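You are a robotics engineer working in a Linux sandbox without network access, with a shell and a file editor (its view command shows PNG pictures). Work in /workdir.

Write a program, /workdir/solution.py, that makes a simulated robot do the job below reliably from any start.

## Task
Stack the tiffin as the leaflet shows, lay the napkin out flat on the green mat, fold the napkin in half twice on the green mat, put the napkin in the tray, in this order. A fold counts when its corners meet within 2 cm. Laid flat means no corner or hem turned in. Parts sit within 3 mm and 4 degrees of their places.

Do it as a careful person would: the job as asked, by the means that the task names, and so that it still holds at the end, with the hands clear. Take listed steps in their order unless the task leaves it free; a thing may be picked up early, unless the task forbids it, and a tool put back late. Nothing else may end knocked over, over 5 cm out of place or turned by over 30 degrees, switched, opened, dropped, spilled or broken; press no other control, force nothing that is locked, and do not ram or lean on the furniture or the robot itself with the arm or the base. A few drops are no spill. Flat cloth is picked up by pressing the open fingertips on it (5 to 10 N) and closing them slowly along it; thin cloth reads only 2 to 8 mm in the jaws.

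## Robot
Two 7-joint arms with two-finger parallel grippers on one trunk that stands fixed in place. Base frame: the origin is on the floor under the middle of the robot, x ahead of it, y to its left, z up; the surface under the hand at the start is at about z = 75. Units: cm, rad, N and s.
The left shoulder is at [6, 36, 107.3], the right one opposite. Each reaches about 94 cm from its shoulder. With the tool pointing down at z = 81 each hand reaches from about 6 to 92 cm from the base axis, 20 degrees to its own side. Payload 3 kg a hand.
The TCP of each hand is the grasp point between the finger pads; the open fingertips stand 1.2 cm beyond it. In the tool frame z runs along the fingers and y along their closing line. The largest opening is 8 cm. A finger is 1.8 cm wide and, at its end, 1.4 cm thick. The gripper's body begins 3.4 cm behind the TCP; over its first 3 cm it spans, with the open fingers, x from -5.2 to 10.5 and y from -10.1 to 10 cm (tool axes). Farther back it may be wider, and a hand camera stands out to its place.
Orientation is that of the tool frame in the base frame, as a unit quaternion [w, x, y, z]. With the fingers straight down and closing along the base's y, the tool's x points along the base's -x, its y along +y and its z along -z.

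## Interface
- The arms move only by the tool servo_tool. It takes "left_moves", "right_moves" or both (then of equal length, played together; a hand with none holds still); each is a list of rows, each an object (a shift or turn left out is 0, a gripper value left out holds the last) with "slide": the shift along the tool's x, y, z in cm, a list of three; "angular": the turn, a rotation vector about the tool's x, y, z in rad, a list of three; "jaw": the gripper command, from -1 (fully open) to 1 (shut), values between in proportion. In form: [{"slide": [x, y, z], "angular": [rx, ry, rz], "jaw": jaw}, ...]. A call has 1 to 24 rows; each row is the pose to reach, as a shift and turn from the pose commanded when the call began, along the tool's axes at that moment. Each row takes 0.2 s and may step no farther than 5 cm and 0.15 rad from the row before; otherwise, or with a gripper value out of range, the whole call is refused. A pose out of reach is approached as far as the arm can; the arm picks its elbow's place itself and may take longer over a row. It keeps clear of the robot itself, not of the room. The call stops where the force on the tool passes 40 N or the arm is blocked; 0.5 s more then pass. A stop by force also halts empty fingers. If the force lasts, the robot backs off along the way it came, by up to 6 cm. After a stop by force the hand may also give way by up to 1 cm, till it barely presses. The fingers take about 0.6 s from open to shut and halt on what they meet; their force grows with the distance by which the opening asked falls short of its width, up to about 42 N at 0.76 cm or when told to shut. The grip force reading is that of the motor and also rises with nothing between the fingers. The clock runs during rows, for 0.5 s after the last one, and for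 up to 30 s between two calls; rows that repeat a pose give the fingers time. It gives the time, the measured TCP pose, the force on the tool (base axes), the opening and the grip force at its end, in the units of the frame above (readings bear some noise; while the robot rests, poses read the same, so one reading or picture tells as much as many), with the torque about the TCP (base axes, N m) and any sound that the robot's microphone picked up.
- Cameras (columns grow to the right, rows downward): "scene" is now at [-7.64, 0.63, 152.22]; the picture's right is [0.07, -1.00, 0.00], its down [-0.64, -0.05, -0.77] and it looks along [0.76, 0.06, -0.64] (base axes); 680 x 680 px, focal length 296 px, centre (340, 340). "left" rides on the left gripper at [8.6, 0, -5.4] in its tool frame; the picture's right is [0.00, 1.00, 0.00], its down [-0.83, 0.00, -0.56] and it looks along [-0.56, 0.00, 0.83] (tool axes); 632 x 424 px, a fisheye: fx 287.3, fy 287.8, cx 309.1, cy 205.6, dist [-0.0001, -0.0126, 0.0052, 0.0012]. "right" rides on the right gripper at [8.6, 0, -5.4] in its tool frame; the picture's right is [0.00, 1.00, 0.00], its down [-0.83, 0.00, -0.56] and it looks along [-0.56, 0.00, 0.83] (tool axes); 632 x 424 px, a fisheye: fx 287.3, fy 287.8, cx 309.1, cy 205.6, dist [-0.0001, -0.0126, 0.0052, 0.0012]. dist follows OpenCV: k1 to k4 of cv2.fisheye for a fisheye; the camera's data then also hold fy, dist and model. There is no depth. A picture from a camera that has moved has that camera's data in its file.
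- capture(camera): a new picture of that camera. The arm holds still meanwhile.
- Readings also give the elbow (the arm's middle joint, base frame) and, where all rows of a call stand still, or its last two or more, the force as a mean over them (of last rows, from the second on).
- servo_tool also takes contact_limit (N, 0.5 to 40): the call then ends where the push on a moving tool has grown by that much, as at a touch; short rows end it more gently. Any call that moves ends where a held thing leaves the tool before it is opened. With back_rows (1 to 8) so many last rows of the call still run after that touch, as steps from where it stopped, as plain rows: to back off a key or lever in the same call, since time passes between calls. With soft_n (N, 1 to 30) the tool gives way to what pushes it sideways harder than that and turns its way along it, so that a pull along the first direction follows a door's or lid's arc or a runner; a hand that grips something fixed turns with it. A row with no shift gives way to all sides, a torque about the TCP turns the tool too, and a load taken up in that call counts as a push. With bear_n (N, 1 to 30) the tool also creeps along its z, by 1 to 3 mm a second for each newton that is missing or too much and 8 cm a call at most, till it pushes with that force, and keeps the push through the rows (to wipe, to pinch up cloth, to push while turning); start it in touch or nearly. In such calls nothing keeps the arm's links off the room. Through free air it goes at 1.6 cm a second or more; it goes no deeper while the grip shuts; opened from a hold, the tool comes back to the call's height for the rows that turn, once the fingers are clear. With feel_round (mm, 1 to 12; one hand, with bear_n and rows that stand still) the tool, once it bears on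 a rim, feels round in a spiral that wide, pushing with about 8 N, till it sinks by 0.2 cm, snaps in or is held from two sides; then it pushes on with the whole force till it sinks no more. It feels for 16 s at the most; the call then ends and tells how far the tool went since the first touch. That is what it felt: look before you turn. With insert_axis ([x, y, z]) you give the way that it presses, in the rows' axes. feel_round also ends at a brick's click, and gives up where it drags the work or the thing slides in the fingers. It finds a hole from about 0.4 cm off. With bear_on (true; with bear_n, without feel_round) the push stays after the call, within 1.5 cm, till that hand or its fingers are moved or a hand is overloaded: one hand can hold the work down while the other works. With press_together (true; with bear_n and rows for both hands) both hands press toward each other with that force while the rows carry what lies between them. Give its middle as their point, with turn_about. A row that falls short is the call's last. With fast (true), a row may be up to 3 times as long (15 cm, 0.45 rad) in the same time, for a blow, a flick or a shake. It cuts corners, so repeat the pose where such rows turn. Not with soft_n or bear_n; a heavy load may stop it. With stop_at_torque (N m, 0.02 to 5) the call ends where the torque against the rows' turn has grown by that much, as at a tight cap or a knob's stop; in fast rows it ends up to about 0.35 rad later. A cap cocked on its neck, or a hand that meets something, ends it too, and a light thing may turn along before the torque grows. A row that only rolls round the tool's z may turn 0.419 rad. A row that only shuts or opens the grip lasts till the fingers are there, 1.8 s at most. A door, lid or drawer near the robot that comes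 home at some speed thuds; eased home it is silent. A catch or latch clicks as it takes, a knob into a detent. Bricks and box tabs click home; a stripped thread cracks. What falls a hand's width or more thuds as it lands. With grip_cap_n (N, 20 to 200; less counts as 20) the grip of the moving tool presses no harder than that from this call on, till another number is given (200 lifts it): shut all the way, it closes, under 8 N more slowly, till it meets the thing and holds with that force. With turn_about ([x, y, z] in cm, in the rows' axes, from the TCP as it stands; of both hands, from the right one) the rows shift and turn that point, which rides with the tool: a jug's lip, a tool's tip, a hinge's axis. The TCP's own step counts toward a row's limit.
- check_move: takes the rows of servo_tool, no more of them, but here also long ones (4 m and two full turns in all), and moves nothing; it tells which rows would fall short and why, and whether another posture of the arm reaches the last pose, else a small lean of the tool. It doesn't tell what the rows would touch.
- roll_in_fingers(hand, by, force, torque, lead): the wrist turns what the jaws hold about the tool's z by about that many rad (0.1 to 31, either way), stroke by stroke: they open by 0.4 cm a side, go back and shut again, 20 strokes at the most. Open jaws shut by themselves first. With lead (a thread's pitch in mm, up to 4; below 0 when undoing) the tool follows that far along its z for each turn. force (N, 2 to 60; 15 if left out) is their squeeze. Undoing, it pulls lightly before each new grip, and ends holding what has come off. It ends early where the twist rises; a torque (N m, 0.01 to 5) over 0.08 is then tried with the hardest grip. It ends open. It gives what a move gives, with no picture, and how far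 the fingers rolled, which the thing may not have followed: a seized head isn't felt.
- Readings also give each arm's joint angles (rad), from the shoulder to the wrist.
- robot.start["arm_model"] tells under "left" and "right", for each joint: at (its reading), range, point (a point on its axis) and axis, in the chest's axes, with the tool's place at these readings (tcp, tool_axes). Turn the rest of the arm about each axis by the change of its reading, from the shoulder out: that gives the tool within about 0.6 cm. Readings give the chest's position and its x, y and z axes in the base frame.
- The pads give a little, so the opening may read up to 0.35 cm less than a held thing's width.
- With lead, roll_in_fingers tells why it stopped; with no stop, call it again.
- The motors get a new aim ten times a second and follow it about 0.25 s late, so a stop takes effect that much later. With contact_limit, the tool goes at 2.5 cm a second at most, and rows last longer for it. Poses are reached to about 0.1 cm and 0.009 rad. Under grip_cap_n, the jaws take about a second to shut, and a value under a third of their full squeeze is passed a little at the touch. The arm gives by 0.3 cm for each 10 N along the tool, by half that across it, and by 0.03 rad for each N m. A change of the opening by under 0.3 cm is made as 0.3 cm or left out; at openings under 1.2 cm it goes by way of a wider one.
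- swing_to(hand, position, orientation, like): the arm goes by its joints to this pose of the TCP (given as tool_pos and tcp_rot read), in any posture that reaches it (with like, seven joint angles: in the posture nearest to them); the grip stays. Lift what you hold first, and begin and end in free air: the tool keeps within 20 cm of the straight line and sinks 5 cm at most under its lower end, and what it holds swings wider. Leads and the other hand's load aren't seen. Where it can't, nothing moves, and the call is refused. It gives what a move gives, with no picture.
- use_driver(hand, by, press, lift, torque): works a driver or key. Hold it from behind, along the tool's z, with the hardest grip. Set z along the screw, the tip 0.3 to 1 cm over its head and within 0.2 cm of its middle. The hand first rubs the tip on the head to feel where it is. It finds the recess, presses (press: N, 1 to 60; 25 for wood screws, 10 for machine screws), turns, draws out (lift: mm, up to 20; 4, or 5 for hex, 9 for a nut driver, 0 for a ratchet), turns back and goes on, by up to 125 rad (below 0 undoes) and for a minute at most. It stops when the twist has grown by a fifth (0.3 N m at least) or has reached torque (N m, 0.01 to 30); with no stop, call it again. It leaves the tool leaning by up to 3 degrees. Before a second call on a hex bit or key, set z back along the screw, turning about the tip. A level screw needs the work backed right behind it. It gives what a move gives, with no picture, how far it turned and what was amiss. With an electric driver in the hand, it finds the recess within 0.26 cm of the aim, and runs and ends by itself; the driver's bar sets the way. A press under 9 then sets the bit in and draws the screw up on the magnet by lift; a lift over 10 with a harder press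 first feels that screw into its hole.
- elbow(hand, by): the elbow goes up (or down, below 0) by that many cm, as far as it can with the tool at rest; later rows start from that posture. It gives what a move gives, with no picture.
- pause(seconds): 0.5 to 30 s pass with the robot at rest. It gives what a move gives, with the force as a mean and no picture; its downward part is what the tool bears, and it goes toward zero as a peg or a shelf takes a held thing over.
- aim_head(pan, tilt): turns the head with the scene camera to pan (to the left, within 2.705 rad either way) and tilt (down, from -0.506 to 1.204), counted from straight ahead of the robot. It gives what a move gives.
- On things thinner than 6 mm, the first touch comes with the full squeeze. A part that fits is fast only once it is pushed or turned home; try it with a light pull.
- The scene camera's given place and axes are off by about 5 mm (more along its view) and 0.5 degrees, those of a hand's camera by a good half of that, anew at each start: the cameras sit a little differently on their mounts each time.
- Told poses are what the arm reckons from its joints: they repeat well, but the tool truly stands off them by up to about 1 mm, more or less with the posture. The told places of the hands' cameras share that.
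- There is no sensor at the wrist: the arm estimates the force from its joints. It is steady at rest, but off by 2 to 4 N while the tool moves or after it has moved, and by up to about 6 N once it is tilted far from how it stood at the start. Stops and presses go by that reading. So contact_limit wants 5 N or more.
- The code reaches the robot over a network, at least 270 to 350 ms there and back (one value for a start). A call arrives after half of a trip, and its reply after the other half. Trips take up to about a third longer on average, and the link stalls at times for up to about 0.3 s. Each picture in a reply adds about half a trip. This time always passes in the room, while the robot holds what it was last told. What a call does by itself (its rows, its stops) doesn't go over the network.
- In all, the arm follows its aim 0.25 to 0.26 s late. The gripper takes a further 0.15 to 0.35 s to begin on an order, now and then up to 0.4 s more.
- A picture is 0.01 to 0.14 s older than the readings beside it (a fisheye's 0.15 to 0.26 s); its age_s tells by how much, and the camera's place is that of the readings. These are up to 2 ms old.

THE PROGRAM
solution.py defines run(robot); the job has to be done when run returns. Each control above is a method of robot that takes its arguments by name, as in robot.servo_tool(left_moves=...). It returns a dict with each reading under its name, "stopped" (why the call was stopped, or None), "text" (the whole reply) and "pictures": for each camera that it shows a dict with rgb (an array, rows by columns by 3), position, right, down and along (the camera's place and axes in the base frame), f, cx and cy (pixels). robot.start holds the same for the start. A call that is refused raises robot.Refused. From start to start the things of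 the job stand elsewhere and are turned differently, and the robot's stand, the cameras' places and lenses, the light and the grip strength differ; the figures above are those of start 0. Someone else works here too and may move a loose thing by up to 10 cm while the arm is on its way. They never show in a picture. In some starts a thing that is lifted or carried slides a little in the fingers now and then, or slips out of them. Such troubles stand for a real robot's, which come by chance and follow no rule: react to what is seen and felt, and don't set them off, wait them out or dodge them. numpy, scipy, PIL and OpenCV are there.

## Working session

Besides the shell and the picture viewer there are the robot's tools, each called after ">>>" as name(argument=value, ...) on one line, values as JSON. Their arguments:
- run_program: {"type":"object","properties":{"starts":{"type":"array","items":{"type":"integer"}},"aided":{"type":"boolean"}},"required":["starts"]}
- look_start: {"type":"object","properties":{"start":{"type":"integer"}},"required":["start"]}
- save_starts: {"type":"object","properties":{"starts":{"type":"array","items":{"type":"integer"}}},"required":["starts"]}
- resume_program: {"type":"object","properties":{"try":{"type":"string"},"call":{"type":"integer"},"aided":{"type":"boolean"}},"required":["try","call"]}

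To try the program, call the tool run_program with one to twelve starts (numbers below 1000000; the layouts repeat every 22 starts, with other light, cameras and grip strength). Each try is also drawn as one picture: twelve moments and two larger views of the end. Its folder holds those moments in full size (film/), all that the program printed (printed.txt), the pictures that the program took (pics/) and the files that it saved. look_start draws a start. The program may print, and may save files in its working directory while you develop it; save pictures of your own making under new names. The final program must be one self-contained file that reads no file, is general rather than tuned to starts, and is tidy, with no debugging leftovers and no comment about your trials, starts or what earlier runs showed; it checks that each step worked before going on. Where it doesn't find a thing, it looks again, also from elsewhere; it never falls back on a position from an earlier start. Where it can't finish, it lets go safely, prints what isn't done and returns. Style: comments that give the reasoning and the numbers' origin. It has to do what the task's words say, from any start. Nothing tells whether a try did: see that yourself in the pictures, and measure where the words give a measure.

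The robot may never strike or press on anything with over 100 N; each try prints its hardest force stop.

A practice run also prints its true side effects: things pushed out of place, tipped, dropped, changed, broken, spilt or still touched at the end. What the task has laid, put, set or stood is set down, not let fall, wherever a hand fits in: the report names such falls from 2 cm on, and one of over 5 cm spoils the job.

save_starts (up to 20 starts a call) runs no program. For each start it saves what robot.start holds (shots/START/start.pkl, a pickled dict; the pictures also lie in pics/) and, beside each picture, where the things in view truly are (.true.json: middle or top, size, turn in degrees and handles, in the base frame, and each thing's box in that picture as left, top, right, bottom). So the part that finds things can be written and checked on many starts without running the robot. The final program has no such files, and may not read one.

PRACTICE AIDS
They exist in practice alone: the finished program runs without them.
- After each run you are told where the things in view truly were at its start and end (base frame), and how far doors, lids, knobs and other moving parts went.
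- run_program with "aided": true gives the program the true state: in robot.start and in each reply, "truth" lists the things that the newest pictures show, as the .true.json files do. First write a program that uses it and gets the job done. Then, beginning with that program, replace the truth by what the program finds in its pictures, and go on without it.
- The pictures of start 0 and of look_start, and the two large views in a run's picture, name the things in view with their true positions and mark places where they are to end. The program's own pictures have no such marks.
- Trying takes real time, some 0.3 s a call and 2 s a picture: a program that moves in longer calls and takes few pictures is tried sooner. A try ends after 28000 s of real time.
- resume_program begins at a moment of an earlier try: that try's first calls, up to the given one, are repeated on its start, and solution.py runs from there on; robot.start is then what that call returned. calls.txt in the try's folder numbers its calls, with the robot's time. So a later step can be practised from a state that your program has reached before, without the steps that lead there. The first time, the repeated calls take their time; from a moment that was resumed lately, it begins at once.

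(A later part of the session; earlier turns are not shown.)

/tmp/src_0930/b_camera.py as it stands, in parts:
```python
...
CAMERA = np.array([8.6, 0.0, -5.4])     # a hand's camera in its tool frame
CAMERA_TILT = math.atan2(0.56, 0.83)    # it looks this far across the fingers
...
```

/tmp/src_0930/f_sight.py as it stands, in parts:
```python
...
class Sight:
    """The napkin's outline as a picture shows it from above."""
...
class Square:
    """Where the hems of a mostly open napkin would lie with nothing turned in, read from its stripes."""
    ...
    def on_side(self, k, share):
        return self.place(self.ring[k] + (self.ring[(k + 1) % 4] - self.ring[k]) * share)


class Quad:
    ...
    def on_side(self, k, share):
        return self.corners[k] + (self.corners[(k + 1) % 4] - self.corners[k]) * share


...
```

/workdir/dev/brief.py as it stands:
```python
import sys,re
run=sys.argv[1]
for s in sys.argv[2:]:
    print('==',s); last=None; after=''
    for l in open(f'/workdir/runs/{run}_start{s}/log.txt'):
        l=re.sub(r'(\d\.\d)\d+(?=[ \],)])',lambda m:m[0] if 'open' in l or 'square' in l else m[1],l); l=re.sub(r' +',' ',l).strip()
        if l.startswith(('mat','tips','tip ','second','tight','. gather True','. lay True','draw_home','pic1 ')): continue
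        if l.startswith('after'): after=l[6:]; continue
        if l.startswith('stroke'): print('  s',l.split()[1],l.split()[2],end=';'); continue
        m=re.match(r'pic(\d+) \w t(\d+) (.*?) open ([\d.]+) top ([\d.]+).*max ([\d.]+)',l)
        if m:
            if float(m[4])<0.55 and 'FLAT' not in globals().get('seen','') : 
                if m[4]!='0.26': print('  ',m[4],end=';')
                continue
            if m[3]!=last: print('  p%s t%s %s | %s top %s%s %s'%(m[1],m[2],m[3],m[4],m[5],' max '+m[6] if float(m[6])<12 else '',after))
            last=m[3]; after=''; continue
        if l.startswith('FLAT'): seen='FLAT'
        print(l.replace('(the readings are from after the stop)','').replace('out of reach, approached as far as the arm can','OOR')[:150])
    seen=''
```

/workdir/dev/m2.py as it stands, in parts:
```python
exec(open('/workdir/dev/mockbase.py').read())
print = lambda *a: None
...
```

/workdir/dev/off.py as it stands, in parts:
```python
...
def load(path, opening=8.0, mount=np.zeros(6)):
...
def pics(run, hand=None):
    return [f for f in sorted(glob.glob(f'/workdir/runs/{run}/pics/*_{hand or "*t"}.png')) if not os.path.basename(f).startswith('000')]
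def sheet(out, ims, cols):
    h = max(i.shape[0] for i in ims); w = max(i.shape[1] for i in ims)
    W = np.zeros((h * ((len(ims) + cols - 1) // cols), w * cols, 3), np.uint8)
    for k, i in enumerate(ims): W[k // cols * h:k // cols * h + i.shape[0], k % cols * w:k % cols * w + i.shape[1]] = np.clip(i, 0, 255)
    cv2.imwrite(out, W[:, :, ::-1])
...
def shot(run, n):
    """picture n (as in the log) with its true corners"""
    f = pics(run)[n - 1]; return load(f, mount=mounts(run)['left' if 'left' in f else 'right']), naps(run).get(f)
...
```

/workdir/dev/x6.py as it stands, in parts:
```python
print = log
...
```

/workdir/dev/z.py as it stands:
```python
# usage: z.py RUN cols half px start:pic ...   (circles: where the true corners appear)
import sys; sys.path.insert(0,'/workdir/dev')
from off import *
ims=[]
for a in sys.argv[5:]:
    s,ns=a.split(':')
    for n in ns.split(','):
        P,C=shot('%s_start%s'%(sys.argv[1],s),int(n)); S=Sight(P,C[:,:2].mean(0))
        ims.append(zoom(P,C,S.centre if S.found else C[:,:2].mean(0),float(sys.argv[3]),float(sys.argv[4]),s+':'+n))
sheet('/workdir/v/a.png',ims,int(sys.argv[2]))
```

```bash
cd /workdir; python3 dev/brief.py 068 90 94 98 111 91 95
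```

```text
== 90
VARIANT 6.0 4.0
> open_up
   0.4;  p13 t136 75.0,14.1,1.1 56.6,16.3,0.1 53.8,-10.7,0.3 73.5,-7.3,0.3 | 0.75 top 3.6 
  p14 t155 74.1,14.4,0.3 56.6,16.3,0.1 53.8,-10.7,0.3 73.5,-7.3,0.3 | 0.76 top 2.7 
> turn_over
near {'left': ([56.7, 16.1]), 'right': ([ 53.8, -10.5 ])} (([ 53.9 -10.6] 0.9) ([ 75.6 -11.6] 0.3) ([78.2 14.2] 0.3) ([56.7 16.1] 0.9))
@ gather
  p15 t174 74.0,14.6,0.4 62.0,14.5,0.2 59.7,-10.8,0.1 73.4,-7.4,0.3 | 0.61 top 2.9 
@ lay
  p16 t190 50.8,14.9,0.2 72.5,13.7,1.4 72.5,-12.4,1.2 51.7,-10.8,1.0 | 0.79 top 3.9 
@ sweep
  p17 t199 51.5,15.1,0.2 73.4,14.5,0.4 73.1,-12.4,1.0 52.0,-11.0,1.0 | 0.87 top 1.4 
  p18 t239 51.5,15.1,0.2 76.9,14.3,1.7 78.8,-11.6,0.7 52.4,-11.1,1.0 | 0.95 top 1.7 
square 706.55 1.0 0.19 [0.69 1.25 1.89 1.95] [0.69 1.25 0.81 1.95] 22.2
  s 42 1.9;  s 14 1.2;  p19 t291 51.5,15.0,0.2 78.0,14.3,1.0 78.8,-11.6,0.7 52.2,-11.5,0.9 | 0.95 top 1.3 
square 701.73 1.0 0.23 [0.64 0.77 0.9 0.5 ] [0.64 0.6 0.84 0.43] 16.61
FLAT 291.1
> fold_across
!! 305.9 ['stopped in row 4 (right hand): the held thing left the tool; the commanded pose is now the measured one']
!! 311.7 ['stopped in row 5 (right hand): the held thing left the tool; the commanded pose is now the measured one']
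@ gather
  p20 t321 53.7,15.5,0.2 77.0,14.2,1.3 75.8,-12.9,1.6 53.2,-11.6,0.9 | 0.86 top 1.7 
@ lay
  p21 t329 63.7,14.0,0.1 64.9,12.6,0.1 67.9,-14.7,0.6 64.3,-12.9,0.9 | 0.48 top 2.7 
@ sweep
  p22 t338 64.0,13.9,0.1 65.1,12.5,0.1 68.5,-14.8,0.6 64.9,-13.0,0.9 | 0.52 top 2.4 
  p23 t388 64.8,14.1,0.1 65.1,12.5,0.1 68.5,-14.8,0.6 64.9,-13.0,0.8 | 0.53 top 1.5 
strip [ 63.8 13.8 64.6 -14.4 77.8 -13.2 77.6 13.3] [28.3 13.2 26.6 13.8] [0.9 1.5 0.2 0.4] 0.65
> fold_along
fold_along left [0. 0. 0. 0.0 0. 0. ]
@ gather
  p24 t415 66.1,9.7,3.2 67.1,9.6,2.1 68.5,-14.8,0.6 64.9,-12.6,0.8 | 0.44 top 3.4 
@ sweep
  p25 t428 66.4,-12.8,0.9 66.2,-7.9,2.9 68.5,-14.8,0.6 64.8,-12.6,0.9 | 0.28 top 3.8 max 7.6 
  p26 t489 66.3,-13.8,0.1 65.2,-10.4,1.0 68.5,-14.8,0.6 64.8,-12.6,0.9 | 0.28 top 2.0 max 5.5 
quarter [ 64.1 -0.5 64.8 -15.0 77.4 -13.2 77.8 0.3] [14.5 12.7 13.6 13.7] [0.0 2.0 0.1 0.5 ] 1.91
> put_in_tray
tow right (39 [71.1 -2.0 76.7 0.0 0. -0.0] [ 58.3 -33.9 77.4 2.8 0. 0. ])
@ gather
  p28 t512 66.4,-14.3,0.1 65.2,-10.9,1.0 68.6,-14.8,0.6 64.9,-13.2,0.9 | 0.22 top 3.2 max 5.2 
  p29 t541 67.3,-28.6,1.0 66.1,-30.9,1.2 64.7,-25.9,1.0 67.4,-28.7,0.9 | 0.27 top 3.1 max 5.2 
laid [ 55.1 -24.2 51.3 -35.3 63.7 -40.6 67.6 -26.9] [11.7 13.4 14.2 12.8] [0.1 0.0 0.3 1.7] 1.5 ([ 59.3 -30.7] -0.3)
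== 94
VARIANT 6.0 4.0
> open_up
   0.37;  p13 t143 75.5,22.6,1.5 61.3,27.8,0.1 54.8,1.7,0.1 73.0,1.2,0.6 | 0.65 top 5.2 
  p14 t162 76.0,23.6,0.2 61.3,27.9,0.1 54.8,1.7,0.1 74.8,0.8,1.0 | 0.77 top 2.3 
> turn_over
near {'left': ([61.7, 27.7]), 'right': ([55.1, 2.0])} (([55.1 2.0] 0.8) ([77.1 -1.5] 0.2) ([80.0 24.3] 0.4) ([61.8 27.7] 0.7))
> open_up
   0.44;   0.4;   0.41;   0.41;> open_up
   0.48;  p23 t426 78.8,21.8,0.1 77.0,-2.4,1.5 53.5,6.3,1.8 71.0,24.4,1.2 | 0.62 top 2.8 
> turn_over
near {'left': ([67. , 21.2]), 'right': ([54.7, 4.5])} (([76.8 -3.2] 0.7) ([78.1 22.6] 0.5) ([71.5 24.5] 0.6) ([53.7 5.9] 0.5))
GIVEUP time
== 98
VARIANT 6.0 4.0
> open_up
   0.37;   0.47;   0.46;> open_up
   0.34;   0.46;   0.47;   0.47;> open_up
   0.49;  p20 t374 75.2,12.2,1.7 59.0,18.2,0.9 53.2,-6.9,1.3 73.6,-8.5,0.8 | 0.73 top 5.6 
  p21 t391 74.8,13.1,0.1 59.1,18.2,0.9 53.2,-6.9,1.3 73.5,-8.5,0.8 | 0.77 top 2.5 
> turn_over
near {'left': ([59.2, 18.4]), 'right': ([53.4, -7.4])} (([53.5 -7.5] 0.7) ([ 74.5 -11.7] 0.4) ([79.8 13.9] 0.4) ([59.1 18.3] 0.9))
GIVEUP time
== 111
VARIANT 6.0 6.0
> open_up
   0.44;   0.48;  p14 t199 53.0,-22.7,1.6 56.6,2.9,0.1 78.6,3.0,0.6 77.9,-19.9,2.1 | 0.76 top 2.1 
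> turn_over
near {'left': ([56.8, 2.6]), 'right': ([ 52.9, -22.8])} (([ 52.9 -22.9 ] 0.8) ([ 79.0 -20.2] 0.4) ([78.4 3.1] 0.0) ([56.8 2.6] 0.9))
@ gather
  p15 t221 57.4,-22.8,1.9 61.7,1.0,0.4 78.5,3.0,0.6 77.7,-19.9,2.1 | 0.62 top 2.3 
@ lay
  p16 t239 72.0,-22.4,2.8 72.4,3.8,1.4 50.9,4.3,0.1 52.6,-22.8,0.1 | 0.78 top 3.1 
@ sweep
  p17 t248 76.0,-22.2,1.2 71.9,3.9,0.4 51.1,4.1,0.1 53.2,-22.9,0.1 | 0.82 top 1.7 
  p18 t288 79.1,-21.7,0.1 77.5,4.2,0.8 51.3,4.0,0.2 53.5,-22.9,0.1 | 0.92 top 1.4 
square 685.38 0.99 0.3 [0.56 0.48 1.37 0.36] [0.56 0.48 1.37 0. ] 18.53
  s 28 1.3;  s 34 1.1;  p19 t330 79.7,-21.6,0.1 77.6,4.2,0.8 51.3,3.9,0.2 53.5,-22.9,0.1 | 0.93 top 1.3 
square 686.76 1.0 0.4 [0.64 0.8 1.31 0.3 ] [0.64 0.8 1.16 0. ] 17.78
FLAT 330.0
> fold_across
@ gather
  p20 t349 77.8,-22.4,0.1 75.9,4.8,0.8 52.7,3.9,0.2 55.9,-22.8,0.1 | 0.84 top 1.9 
@ lay
  p21 t357 66.9,-24.2,0.7 65.1,3.2,0.0 64.1,4.5,0.2 63.7,-22.4,0.1 | 0.48 top 2.6 
@ sweep
  p22 t365 67.4,-24.3,0.8 65.4,3.1,0.0 64.4,4.5,0.2 64.2,-22.5,0.1 | 0.52 top 2.1 
  p23 t399 67.4,-24.3,0.8 65.4,3.2,0.1 64.8,4.8,0.2 64.3,-22.4,0.1 | 0.53 top 1.5 
strip [ 64.3 4.7 64.3 -24.1 78.7 -22.6 76.2 4.0] [28.8 14.5 26.7 11.9 ] [0.7 1.8 0.1 0.0] 1.36
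> fold_along
fold_along right [ 0. 0. 0. -0. 0. -0.]
@ gather
  p24 t414 67.4,-24.2,0.8 68.8,2.2,0.1 67.8,3.3,0.1 64.4,-22.0,0.1 | 0.47 top 3.2 
@ sweep
  p25 t428 67.2,-24.3,0.2 66.2,-21.5,1.8 64.8,-24.2,0.7 64.4,-22.0,0.0 | 0.27 top 2.8 max 3.6 
  p26 t478 67.2,-24.3,0.1 65.0,-21.8,1.0 65.2,-24.1,0.6 64.1,-22.3,0.1 | 0.27 top 1.5 max 3.7 
quarter [ 63.7 -9.9 64.2 -24.2 78.9 -22.6 77.3 -10.1] [14.2 14.8 12.5 13.5] [0.7 1.1 0.1 0.2] 0.35
> put_in_tray
tow right (38 [ 70.5 -12.0 76.7 -0.0 -0. -0.0] [ 60.4 -42.7 77.4 3.1 0. -0. ])
@ gather
  p28 t497 67.2,-24.3,0.1 65.3,-22.4,1.1 65.4,-24.7,0.7 64.3,-22.6,0.1 | 0.2 top 3.6 max 3.4 
  p29 t527 64.2,-33.1,0.0 65.8,-35.8,0.8 65.8,-33.5,0.5 66.9,-35.0,-0.1 | 0.21 top 5.2 max 3.3 
laid [ 51.9 -34.6 53.8 -44.1 66.7 -44.9 66.3 -33.1] [ 9.6 12.9 11.7 14.5] [0.6 0.0 0.1 1. ] 1.8 ([ 60.6 -39.4] -0.0)
== 91
VARIANT 6.0 6.0
> open_up
   0.4;   0.32;   0.34;   0.34;> open_up
   0.29;   0.37;   0.39;> open_up
   0.37;   0.53;  p21 t367 72.4,-10.2,3.0 61.8,-6.2,1.8 63.3,18.0,0.4 73.7,10.2,1.1 | 0.58 top 3.3 
> turn_over
near {'left': ([63.8 , 17.7]), 'right': ([59.3 , -4.5])} (([59.6 -4.9] 0.6) ([ 76.4 -12.4] 0.0) ([78.5 14.2] 0.2) ([63.7 17.7] 0.0))
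GIVEUP time
== 95
VARIANT 6.0 6.0
> open_up
   0.36;joints l (62.4 8.1 88.6) (-2.0 -0.6 2.4 1.8 0.5 0.8 0.5) (21.3 18.0 129.8)
joints r (37.4 -1.5 86.6) (1.0 0.1 -0.2 2.4 0.1 0.5 0.0) (13.8 -25.4 137.2)
!! 108.3 ['right hand OOR: row 5 (row 5: the arm would meet the other arm; short by 2.5 cm and 0.0 rad)']
   0.47;joints l (75.5 22.4 78.1) (-2.4 -1.1 2.3 1.4 0.9 1.0 0.8) (32.9 19.7 116.3)
joints r (58.6 5.0 81.5) (0.9 0.7 -0.3 1.7 0.2 0.7 -0.2) (24.1 -15.8 125.4)
!! 147.1 ['right hand OOR: row 4 (row 4: the arm would meet the other arm; short by 0.6 cm and 0.0 rad)']
   0.48;> open_up
   0.42;   0.4;joints l (75.5 22.4 78.2) (-2.3 -1.1 2.2 1.4 1.0 1.1 0.7) (32.2 18.3 115.0)
joints r (61.1 -1.7 98.9) (0.8 0.5 -0.3 1.5 0.2 1.3 0.2) (23.5 -21.5 130.8)
!! 284.6 ['right hand OOR: row 2 (row 2: the arm would meet the other arm; short by 3.6 cm and 0.0 rad)']
. gather False (0.2 5.4)
   0.43;> open_up
   0.42;joints l (63.0 8.1 94.6) (-2.3 -0.4 2.7 1.8 0.1 0.8 0.7) (22.0 23.9 133.0)
joints r (37.5 -1.6 93.3) (1.2 0.0 -0.5 2.3 0.2 0.9 0.0) (12.4 -28.5 138.3)
!! 356.9 ['right hand OOR: row 7 (row 7: the arm would meet the other arm; short by 1.6 cm and 0.0 rad)']
   0.42;joints l (75.4 22.5 78.2) (-2.4 -1.1 2.3 1.4 0.9 1.0 0.8) (32.8 19.7 116.2)
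joints r (60.6 -1.1 98.8) (1.0 0.5 -0.5 1.5 0.3 1.3 0.0) (21.6 -19.4 130.5)
!! 390.7 ['right hand OOR: row 2 (row 2: the arm would meet the other arm; short by 0.9 cm and 0.0 rad)']
. gather False (0.2 5.4)
   0.44;   0.44;GIVEUP time
```

View /workdir/runs/068_start93/film.png

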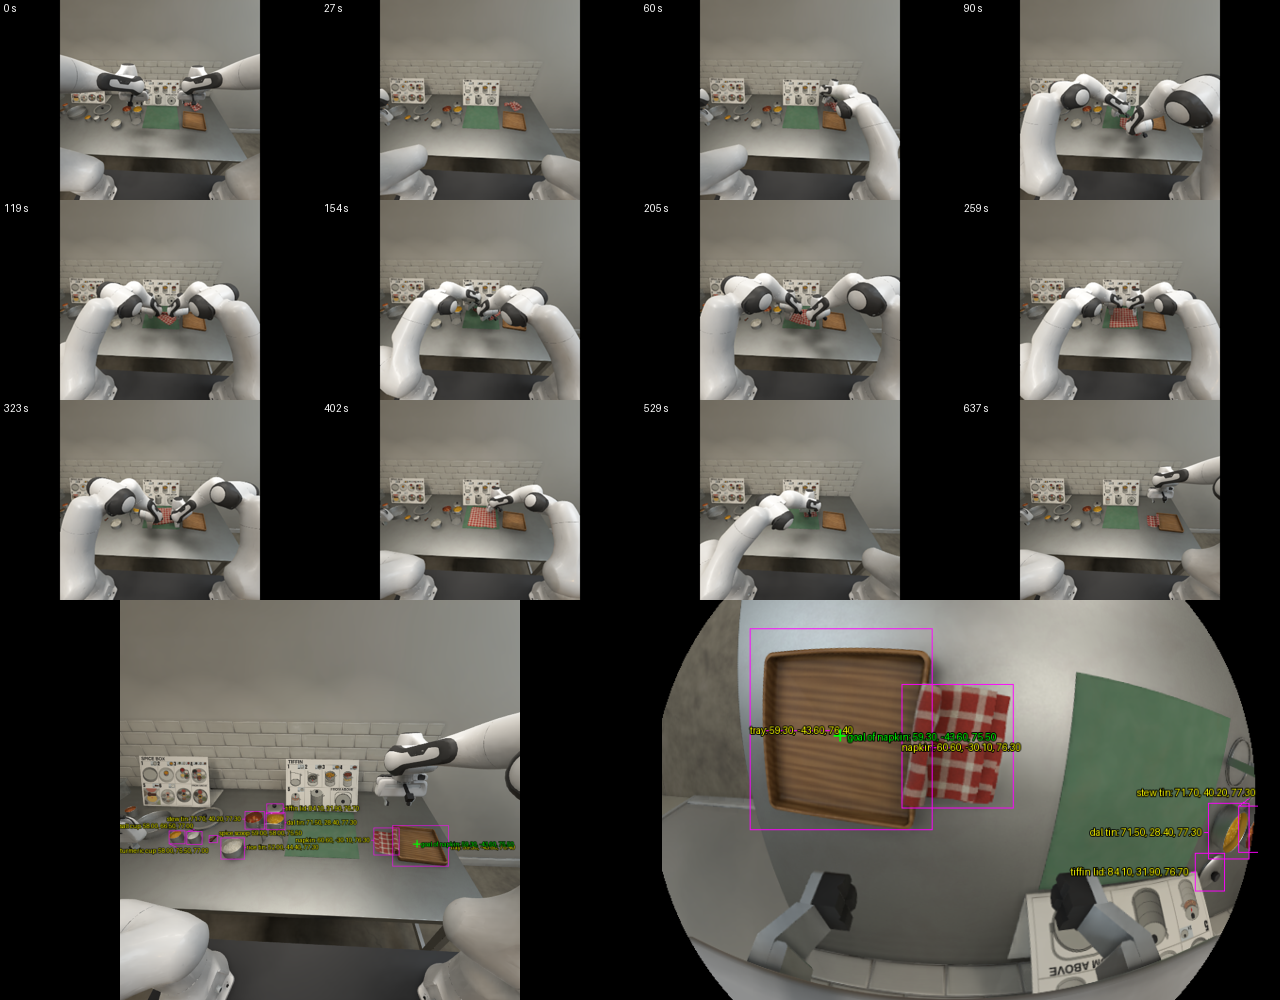

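```bash
cd /workdir; rm -f v/a.png; python3 dev/z.py 068 4 17 10 96:19,23,26 111:19,23,26 90:19,23,26 88:19,23,26 85:18,22,25 97:18,22,25 2>&1 | tail -3; python3 -c "
from PIL import Image; print(Image.open('v/a.png').size)"; cat dev/off.py
```

```text
(1364, 1705)
"""offline helpers: load the program's parts and saved pictures"""
import glob, json, sys, os
_src = ''.join(open(f).read() for f in sorted(glob.glob('/workdir/src/*.py')))
exec(compile(_src, 'src', 'exec'))
np.set_printoptions(suppress=True, linewidth=200, precision=2)
def load(path, opening=8.0, mount=np.zeros(6)):
    path = path.replace('.png', '')
    d = json.load(open(path + '.json'))
    for k in ('position', 'right', 'down', 'along', 'dist'): d[k] = np.array(d[k], float)
    d['rgb'] = cv2.imread(path + '.png')[:, :, ::-1].copy()
    C = np.array([d['right'], d['down'], d['along']]).T
    c, s = math.cos(CAMERA_TILT), math.sin(CAMERA_TILT)
    L = np.array([[0, 1, 0], [-c, 0, -s], [-s, 0, c]]).T
    R = C @ L.T
    q = Rotation.from_matrix(R).as_quat()
    p = pose_from(d['position'] - R @ CAMERA, [q[3], *q[:3]], 0)
    P = Picture(d, p, opening, mount); P.path = path
    return P
def things(start):
    o = {}
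    for f in ('scene', 'left', 'right'):
        for t in json.load(open(f'/workdir/shots/{start % 22}/pics/000_{f}.true.json'))['things']:
            o[t['name']] = np.array(t.get('centre', t.get('top')), float)
    return o
def pics(run, hand=None):
    return [f for f in sorted(glob.glob(f'/workdir/runs/{run}/pics/*_{hand or "*t"}.png')) if not os.path.basename(f).startswith('000')]
def sheet(out, ims, cols):
    h = max(i.shape[0] for i in ims); w = max(i.shape[1] for i in ims)
    W = np.zeros((h * ((len(ims) + cols - 1) // cols), w * cols, 3), np.uint8)
    for k, i in enumerate(ims): W[k // cols * h:k // cols * h + i.shape[0], k % cols * w:k % cols * w + i.shape[1]] = np.clip(i, 0, 255)
    cv2.imwrite(out, W[:, :, ::-1])
import re
def cal(run):
    L=[load(f) for f in pics(run,'left')[:5]]; R=[load(f) for f in pics(run,'right')[:4]]
    return calibrate({'left':L[1:],'right':R},rough_mat(L[0]))
def truths(run):
    """picture path -> {name: (centre, tilt)} from the log"""
    lines=[l for l in open(f'/workdir/runs/{run}/log.txt') if l.startswith('  pic')]
    return {f:{m[0].strip():(np.array(eval(m[1])),float(m[2])) for m in re.findall(r'([a-z ]+) (\[[^\]]*\]) (\d+)\|',l[6:])} for f,l in zip(pics(run),lines)}
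def draw(S, pic, label='', box=None, px=7, marks=()):
    c = S.centre if box is None else np.array(box[:2]); h = 23 if box is None else box[2]
    pl = Plan(c, h, 1 / px); im = np.ascontiguousarray(np.clip(pic.colours(pl.at(MAT + .15)) * 1.15, 0, 255)[::-1, ::-1]).astype(np.uint8); n = im.shape[0] - 1
    uv = lambda p: (int(round(n - (p[1] - pl.origin[1]) * px)), int(round(n - (p[0] - pl.origin[0]) * px)))
    for s in getattr(S, 'sides', []):
        cv2.line(im, uv(s.start + s.out * .5), uv(s.end + s.out * .5), (0, 255, 255) if s.hem > 0.4 else (255, 255, 0) if s.hem > 0.1 else (0, 0, 255), 1)
        if s.length > 9: cv2.putText(im, '%.0f' % s.length, uv((s.start + s.end) / 2 + s.out * 2), 0, 0.35, (255, 255, 255), 1)
    for m in marks: cv2.circle(im, uv(m), 3, (255, 0, 255), -1)
    cv2.putText(im, '%s A%.0f %s' % (label, S.area, '' if getattr(S, 'whole', 0) else 'cut'), (3, 12), 0, 0.4, (255, 255, 0), 1)
    return im
def naps(run):
    """picture path -> true corners, from x6-style logs"""
    out = {}; fs = pics(run)
    for l in open(f'/workdir/runs/{run}/log.txt'):
        m = re.match(r'  pic(\d+) \w t\d+ (.*?) open', l)
        if m and int(m[1]) <= len(fs): out[fs[int(m[1]) - 1]] = np.array([[float(v) for v in p.split(',')] for p in m[2].split()])
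    return out
def draw_tips(S, P, C=None, label='', px=7, half=20):
    c = S.centre; im = draw(S, P, label, box=(c[0], c[1], half), px=px); n = im.shape[0] - 1
    uv = lambda p: (int(round(n - (p[1] - c[1] + half) * px)), int(round(n - (p[0] - c[0] + half) * px)))
    for t in S.tips():
        col = (0, 255, 0) if t.likeness > 0.7 else (255, 255, 0)
        cv2.line(im, uv(t.place), uv(t.place + t.out * 1.5), col, 1); cv2.putText(im, '%d' % (t.likeness * 100), uv(t.place + t.out * 2.5 + (-.5, 1)), 0, 0.4, col, 1)
    if C is not None:
        for p in C: cv2.circle(im, uv(p), 3, (0, 255, 255), 1)
    return im
def draw_square(S, P, C=None, label='', px=7, half=21):
    Q = Square(S); c = Q.centre; im = draw(S, P, label + ' fit%.2f ex%.1f g%.1f' % (Q.fit, Q.excess, Q.gaps.max()), box=(c[0], c[1], half), px=px); n = im.shape[0] - 1
    uv = lambda p: (int(round(n - (p[1] - c[1] + half) * px)), int(round(n - (p[0] - c[0] + half) * px)))
    for h, f, g in zip(Q.hems, Q.feet, Q.gaps):
        cv2.circle(im, uv(h), 1, (255, 255, 0) if g > 0.8 else (0, 0, 255), -1)
    if C is not None:
        for p in C: cv2.circle(im, uv(p), 3, (0, 255, 255), 1)
    return im
def mounts(run):
    l = open(f'/workdir/runs/{run}/log.txt').read()
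    m = re.search(r'mounts (\[.*\])', l)
    return dict(zip(HANDS, np.array(eval(m[1])))) if m else {h: np.zeros(6) for h in HANDS}
def shot(run, n):
    """picture n (as in the log) with its true corners"""
    f = pics(run)[n - 1]; return load(f, mount=mounts(run)['left' if 'left' in f else 'right']), naps(run).get(f)
def zoom(P, C, c, half, px, label='', z=MAT + .15):
    pl = Plan(c, half, 1 / px); im = np.ascontiguousarray(np.clip(P.colours(pl.at(z)) * 1.15, 0, 255)[::-1, ::-1]).astype(np.uint8); n = im.shape[0] - 1
    uv = lambda p: (int(round(n - (p[1] - pl.origin[1]) * px)), int(round(n - (p[0] - pl.origin[0]) * px)))
    for k, p in enumerate(C if C is not None else []):
        q = P.position[:2] + (p[:2] - P.position[:2]) * (P.position[2] - z) / (P.position[2] - MAT - p[2])
        cv2.circle(im, uv(q), 3, [(0, 255, 255), (255, 255, 0), (0, 0, 255), (255, 0, 255)][k], 1)
    cv2.putText(im, label, (3, 12), 0, 0.4, (255, 255, 0), 1)
    return im
```

View /workdir/v/a.png

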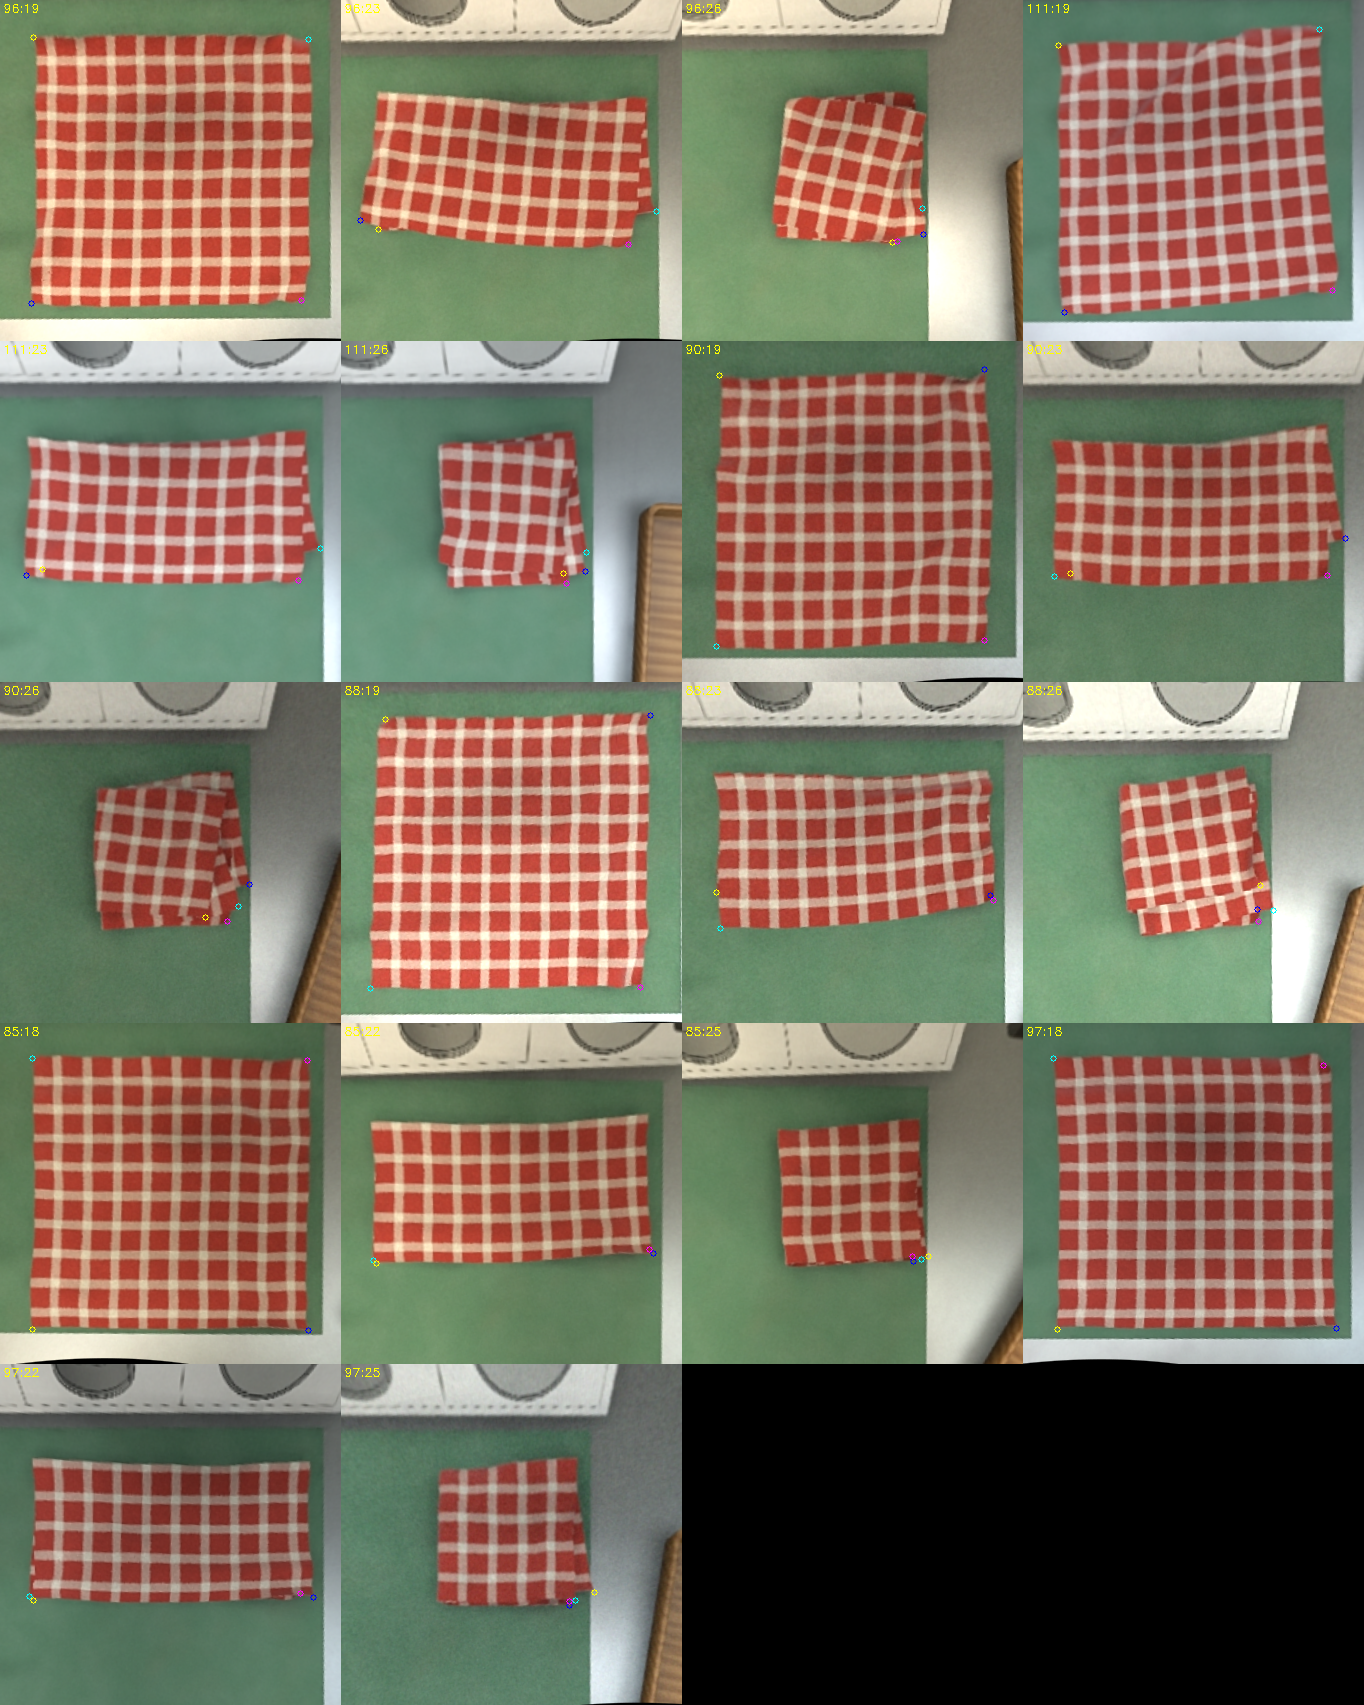

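```bash
cd /workdir; ls runs/068_start96 runs/068_start96/pics | head -80 | tr '\n' ' '; echo; sed -n '100,135p' runs/068_start96/calls.txt | cut -c1-200; cat > /tmp/q.py <<'E'
import sys; sys.path.insert(0,'/workdir/dev')
from off import *
ims=[]
for s,n in ((96,20),(111,20),(90,20),(88,20),(85,19),(93,25),(97,19)):
    run='068_start%d'%s
    P,C=shot(run,n-1); S=Sight(P,C[:,:2].mean(0)); Q=Square(S)
    f=pics(run)[n-1]; d=json.load(open(f.replace('.png','.json')))
    Cm=np.array([d['right'],d['down'],d['along']]).T
    c,sn=math.cos(CAMERA_TILT),math.sin(CAMERA_TILT)
    R=Cm@np.array([[0,1,0],[-c,0,-sn],[-sn,0,c]])
    tcp=np.array(d['position'])-R@CAMERA
    print(s,os.path.basename(f),'tcp',tcp,'y axis z %.4f'%(R[2,1]*np.sign(R[0,1])),'z',R[:,2],'mid L',Q.on_side(3,.5),'R',Q.on_side(1,.5),'ring',Q.corners.ravel())
    im=cv2.imread(f)[:,:,::-1]; im=cv2.resize(im[150:400,190:430],None,fx=1.7,fy=1.7).copy(); cv2.putText(im,str(s),(3,14),0,0.5,(255,255,0),1); ims.append(im)
sheet('/workdir/v/a.png',ims,4)
E
rm -f v/a.png; python3 /tmp/q.py
```

```text
runs/068_start96: calls.txt film film.png log.txt pics printed.txt solution.py  runs/068_start96/pics: 000_left.json 000_left.png 000_right.json 000_right.png 000_scene.json 000_scene.png 004_left.json 004_left.png 006_left.json 006_left.png 009_left.json 009_left.png 011_left.json 011_left.png 014_left.json 014_left.png 018_right.json 018_right.png 021_right.json 021_right.png 023_right.json 023_right.png 026_right.json 026_right.png 030_right.json 030_right.png 033_right.json 033_right.png 046_left.json 046_left.png 071_right.json 071_right.png 100_right.json 100_right.png 111_right.json 111_right.png 122_right.json 122_right.png 130_right.json 130_right.png 135_right.json 135_right.png 152_right.json 152_right.png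 159_right.json 159_right.png 162_right.json 162_right.png 167_right.json 167_right.png 185_right.json 185_right.png 193_left.json 193_left.png 199_left.json 199_left.png 224_right.json 224_right.png 226_right.json 226_right.png 235_right.json 235_right.png 246_right.json 246_right.png 
100 257.6 s capture
101 260.6 s servo_tool
102 262.3 s servo_tool
103 263.8 s servo_tool
104 265.8 s servo_tool
105 266.1 s capture
106 268.3 s servo_tool
107 270.7 s servo_tool
108 272.8 s servo_tool
109 274.3 s servo_tool
110 278.9 s servo_tool
111 280.8 s servo_tool
112 283.2 s servo_tool
113 285.0 s servo_tool
114 289.8 s servo_tool
115 292.2 s servo_tool
116 294.1 s servo_tool
117 299.1 s servo_tool
118 304.2 s servo_tool
119 304.6 s capture
120 310.4 s servo_tool
121 312.8 s servo_tool
122 314.9 s servo_tool
123 316.4 s servo_tool
124 325.4 s servo_tool
125 325.8 s capture
126 329.2 s servo_tool
127 333.2 s servo_tool
128 333.5 s capture
129 336.0 s servo_tool
130 337.7 s servo_tool
131 339.3 s servo_tool
132 341.3 s servo_tool
133 341.7 s capture
134 346.9 s servo_tool
135 352.6 s servo_tool
96 159_right.png tcp [ 65.5  -10.64  76.48] y axis z 0.0001 z [ 0.  0. -1.] mid L [65.28 14.52] R [ 65.48 -12.95] ring [ 51.69  15.03  51.85 -12.63  78.76 -13.06  78.53  14.23]
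111 163_left.png tcp [64.88  1.54 76.62] y axis z 0.0017 z [ 0.  0. -1.] mid L [64.63  4.36] R [ 67.21 -22.07] ring [ 51.01   4.16  53.38 -23.48  80.73 -21.24  77.93   3.99]
90 151_right.png tcp [65.4  -9.93 76.53] y axis z -0.0010 z [-0.    0.01 -1.  ] mid L [64.7  14.96] R [ 65.3  -12.31] ring [ 51.17  15.37  51.92 -12.18  78.75 -12.34  78.3   14.66]
88 137_right.png tcp [67.11 -9.07 76.6 ] y axis z 0.0021 z [ 0.    0.01 -1.  ] mid L [66.55 15.94] R [ 66.81 -11.47] ring [ 53.19  16.2   53.37 -11.38  80.35 -11.64  80.01  15.6 ]
85 150_right.png tcp [64.68  9.11 76.53] y axis z 0.0041 z [ 0.    0.01 -1.  ] mid L [64.81 34.14] R [64.5   6.68] ring [51.09 34.48 50.81  7.09 77.8   6.53 78.14 34.06]
93 205_right.png tcp [ 64.49 -10.23  76.51] y axis z 0.0054 z [ 0.01 -0.   -1.  ] mid L [66.74 14.62] R [ 64.32 -12.5 ] ring [ 53.11  15.2   50.86 -12.21  77.63 -12.83  80.22  14.01]
97 145_right.png tcp [65.57 -0.55 76.57] y axis z 0.0025 z [ 0.  0. -1.] mid L [65.27 24.5 ] R [65.35 -2.93] ring [51.56 24.59 51.56 -2.82 78.84 -2.71 78.67 24.74]
```

View /workdir/v/a.png

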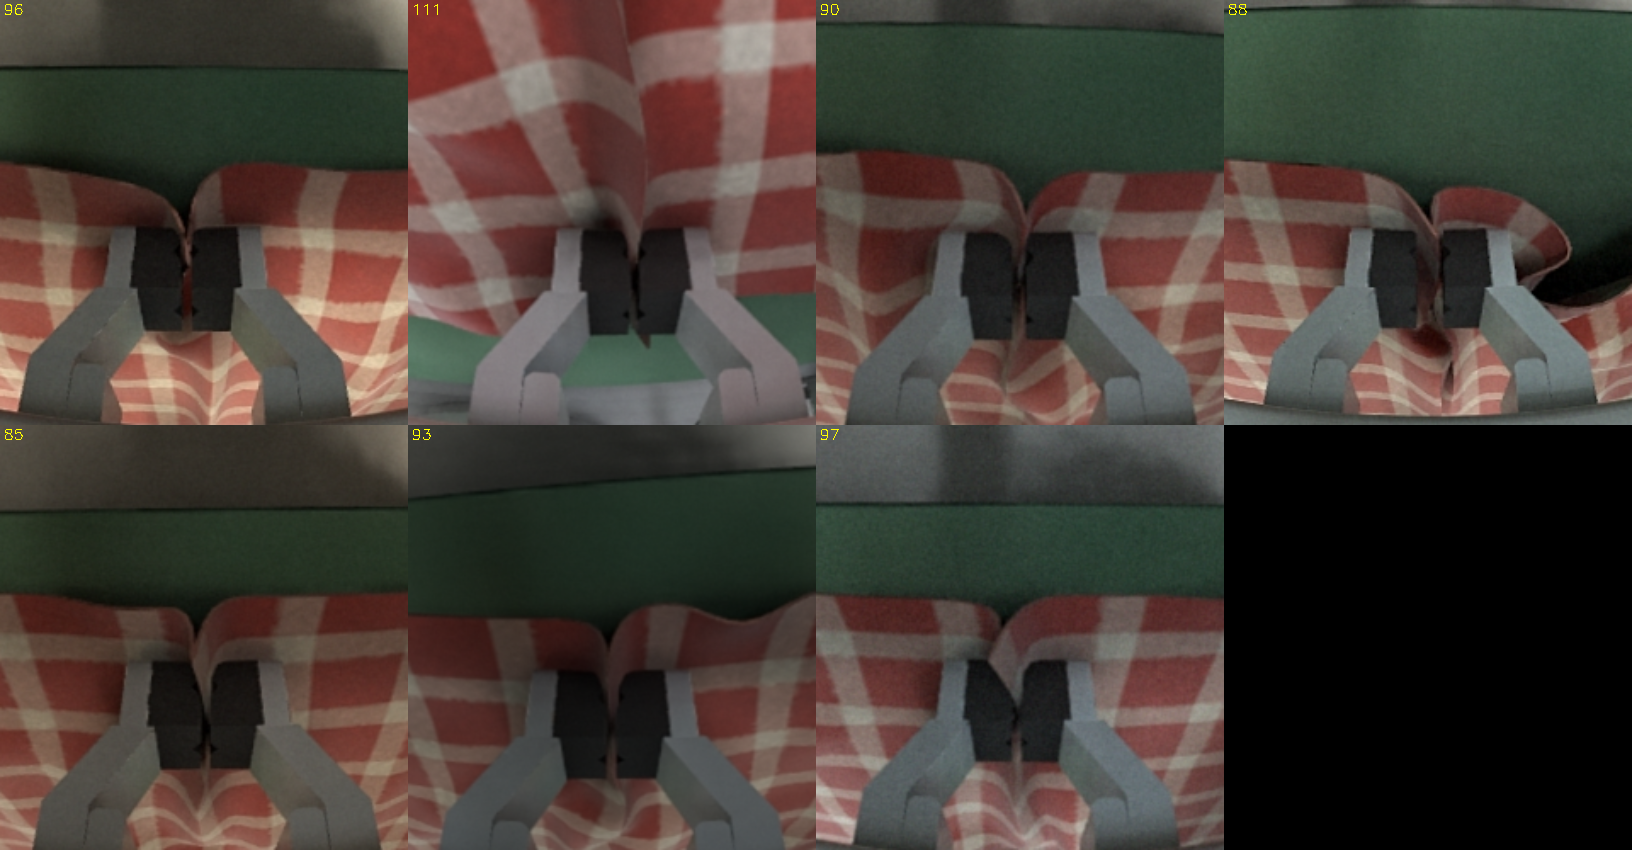

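```bash
cd /workdir; cat > solution.py <<'E'
import time, os
def run(robot):
    t=time.time()
    robot.pause(seconds=3)
    open('log.txt','a').write('%s %s %s\n'%(t,time.time(),robot.start['time_s']))
E
grep -n "" runs/068_start96/calls.txt | sed -n 1,6p
```

```text
1:1 3.3 s servo_tool
2:2 5.5 s servo_tool
3:3 5.9 s capture
4:4 9.1 s servo_tool
5:5 9.4 s capture
6:6 14.0 s servo_tool
```

>>> resume_program(try="068_start96", call=3, aided=true)

```text
start 96: the program ran to its end; ended at 10 s after 1 calls; force stops 0; side effects: none; picture: runs/069_start96/film.png
truly, at the start (base frame, cm): rice tin middle [56.4, 41.8, 77.3], turned -64.0 degrees; dal tin middle [71.3, 27.9, 77.3], turned -89.0 degrees; stew tin middle [71.3, 40.1, 77.3], turned -90.0 degrees; tiffin lid middle [85.7, 38.0, 76.7], turned -92.0 degrees; napkin middle [84.3, -33.9, 76.7], its own corners [[83.0, -24.0, 75.3], [88.5, -30.9, 75.1], [91.6, -40.3, 75.1], [76.7, -33.1, 75.1]], 26% lying open; green mat top [66.5, 2.5, 75.2], turned 90.0 degrees; tray top [61.4, -33.6, 75.5], turned -87.0 degrees; tiffin carrier middle [58.7, 27.0, 82.0], turned -90.0 degrees; tray middle [61.4, -33.6, 76.4], turned -87.0 degrees
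truly, at the end (base frame, cm): rice tin middle [56.4, 41.8, 77.3], turned -64.0 degrees; dal tin middle [71.3, 27.9, 77.3], turned -89.0 degrees; stew tin middle [71.3, 40.1, 77.3], turned -90.0 degrees; tiffin lid middle [85.7, 38.0, 76.7], turned -92.0 degrees; napkin middle [84.3, -33.9, 76.7], its own corners [[83.0, -24.0, 75.3], [88.5, -30.9, 75.1], [91.6, -40.3, 75.1], [76.7, -33.1, 75.1]], 26% lying open; green mat top [66.5, 2.5, 75.2], turned 90.0 degrees; tray top [61.4, -33.6, 75.5], turned -87.0 degrees; tiffin carrier middle [58.7, 27.0, 82.0], turned -90.0 degrees; tiffin leaflet middle [93.7, 4.5, 88.3], turned -90.0 degrees
```

>>> resume_program(try="068_start88", call=3, aided=true)

```text
start 88: the program ran to its end; ended at 11 s after 1 calls; force stops 0; side effects: none; picture: runs/070_start88/film.png
truly, at the start (base frame, cm): rice tin middle [54.9, 39.4, 77.3], turned -90.0 degrees; dal tin middle [72.2, 27.0, 77.3], turned -91.0 degrees; stew tin middle [66.4, 43.2, 77.3], turned -89.0 degrees; tiffin lid middle [85.0, 38.6, 76.7], turned -87.0 degrees; napkin middle [84.3, -33.9, 76.7], its own corners [[83.0, -24.0, 75.3], [88.5, -30.8, 75.1], [91.6, -40.3, 75.1], [76.8, -33.1, 75.1]], 26% lying open; green mat top [66.5, 2.5, 75.2], turned 90.0 degrees; tray top [56.5, -30.0, 75.5], turned -106.0 degrees; tiffin carrier middle [58.7, 27.0, 82.0], turned -90.0 degrees; tray middle [56.5, -30.0, 76.4], turned -106.0 degrees; spice scoop middle [59.0, 58.0, 75.5], turned -20.0 degrees; tiffin leaflet middle [93.7, 4.5, 88.3], turned -90.0 degrees
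truly, at the end (base frame, cm): rice tin middle [54.9, 39.4, 77.3], turned -90.0 degrees; dal tin middle [72.2, 27.0, 77.3], turned -91.0 degrees; stew tin middle [66.4, 43.2, 77.3], turned -89.0 degrees; tiffin lid middle [85.0, 38.6, 76.7], turned -87.0 degrees; napkin middle [84.3, -33.9, 76.7], its own corners [[83.0, -24.0, 75.3], [88.5, -30.8, 75.1], [91.6, -40.3, 75.1], [76.8, -33.1, 75.1]], 26% lying open; green mat top [66.5, 2.5, 75.2], turned 90.0 degrees; tray top [56.5, -30.0, 75.5], turned -106.0 degrees; tiffin carrier middle [58.7, 27.0, 82.0], turned -90.0 degrees; tiffin leaflet middle [93.7, 4.5, 88.3], turned -90.0 degrees
```

```bash
cd /workdir; ls -d runs/069* runs/07*; cat runs/069*/log.txt runs/070*/log.txt; nproc; uptime
```

```text
runs/069_start96
runs/070_start88
1798365938.8832273 1798365942.8502734 5.9
1798365997.2728887 1798366001.6237838 6.6
2
 10:06:52 up 13:52,  0 users,  load average: 0.00, 0.00, 0.00
```

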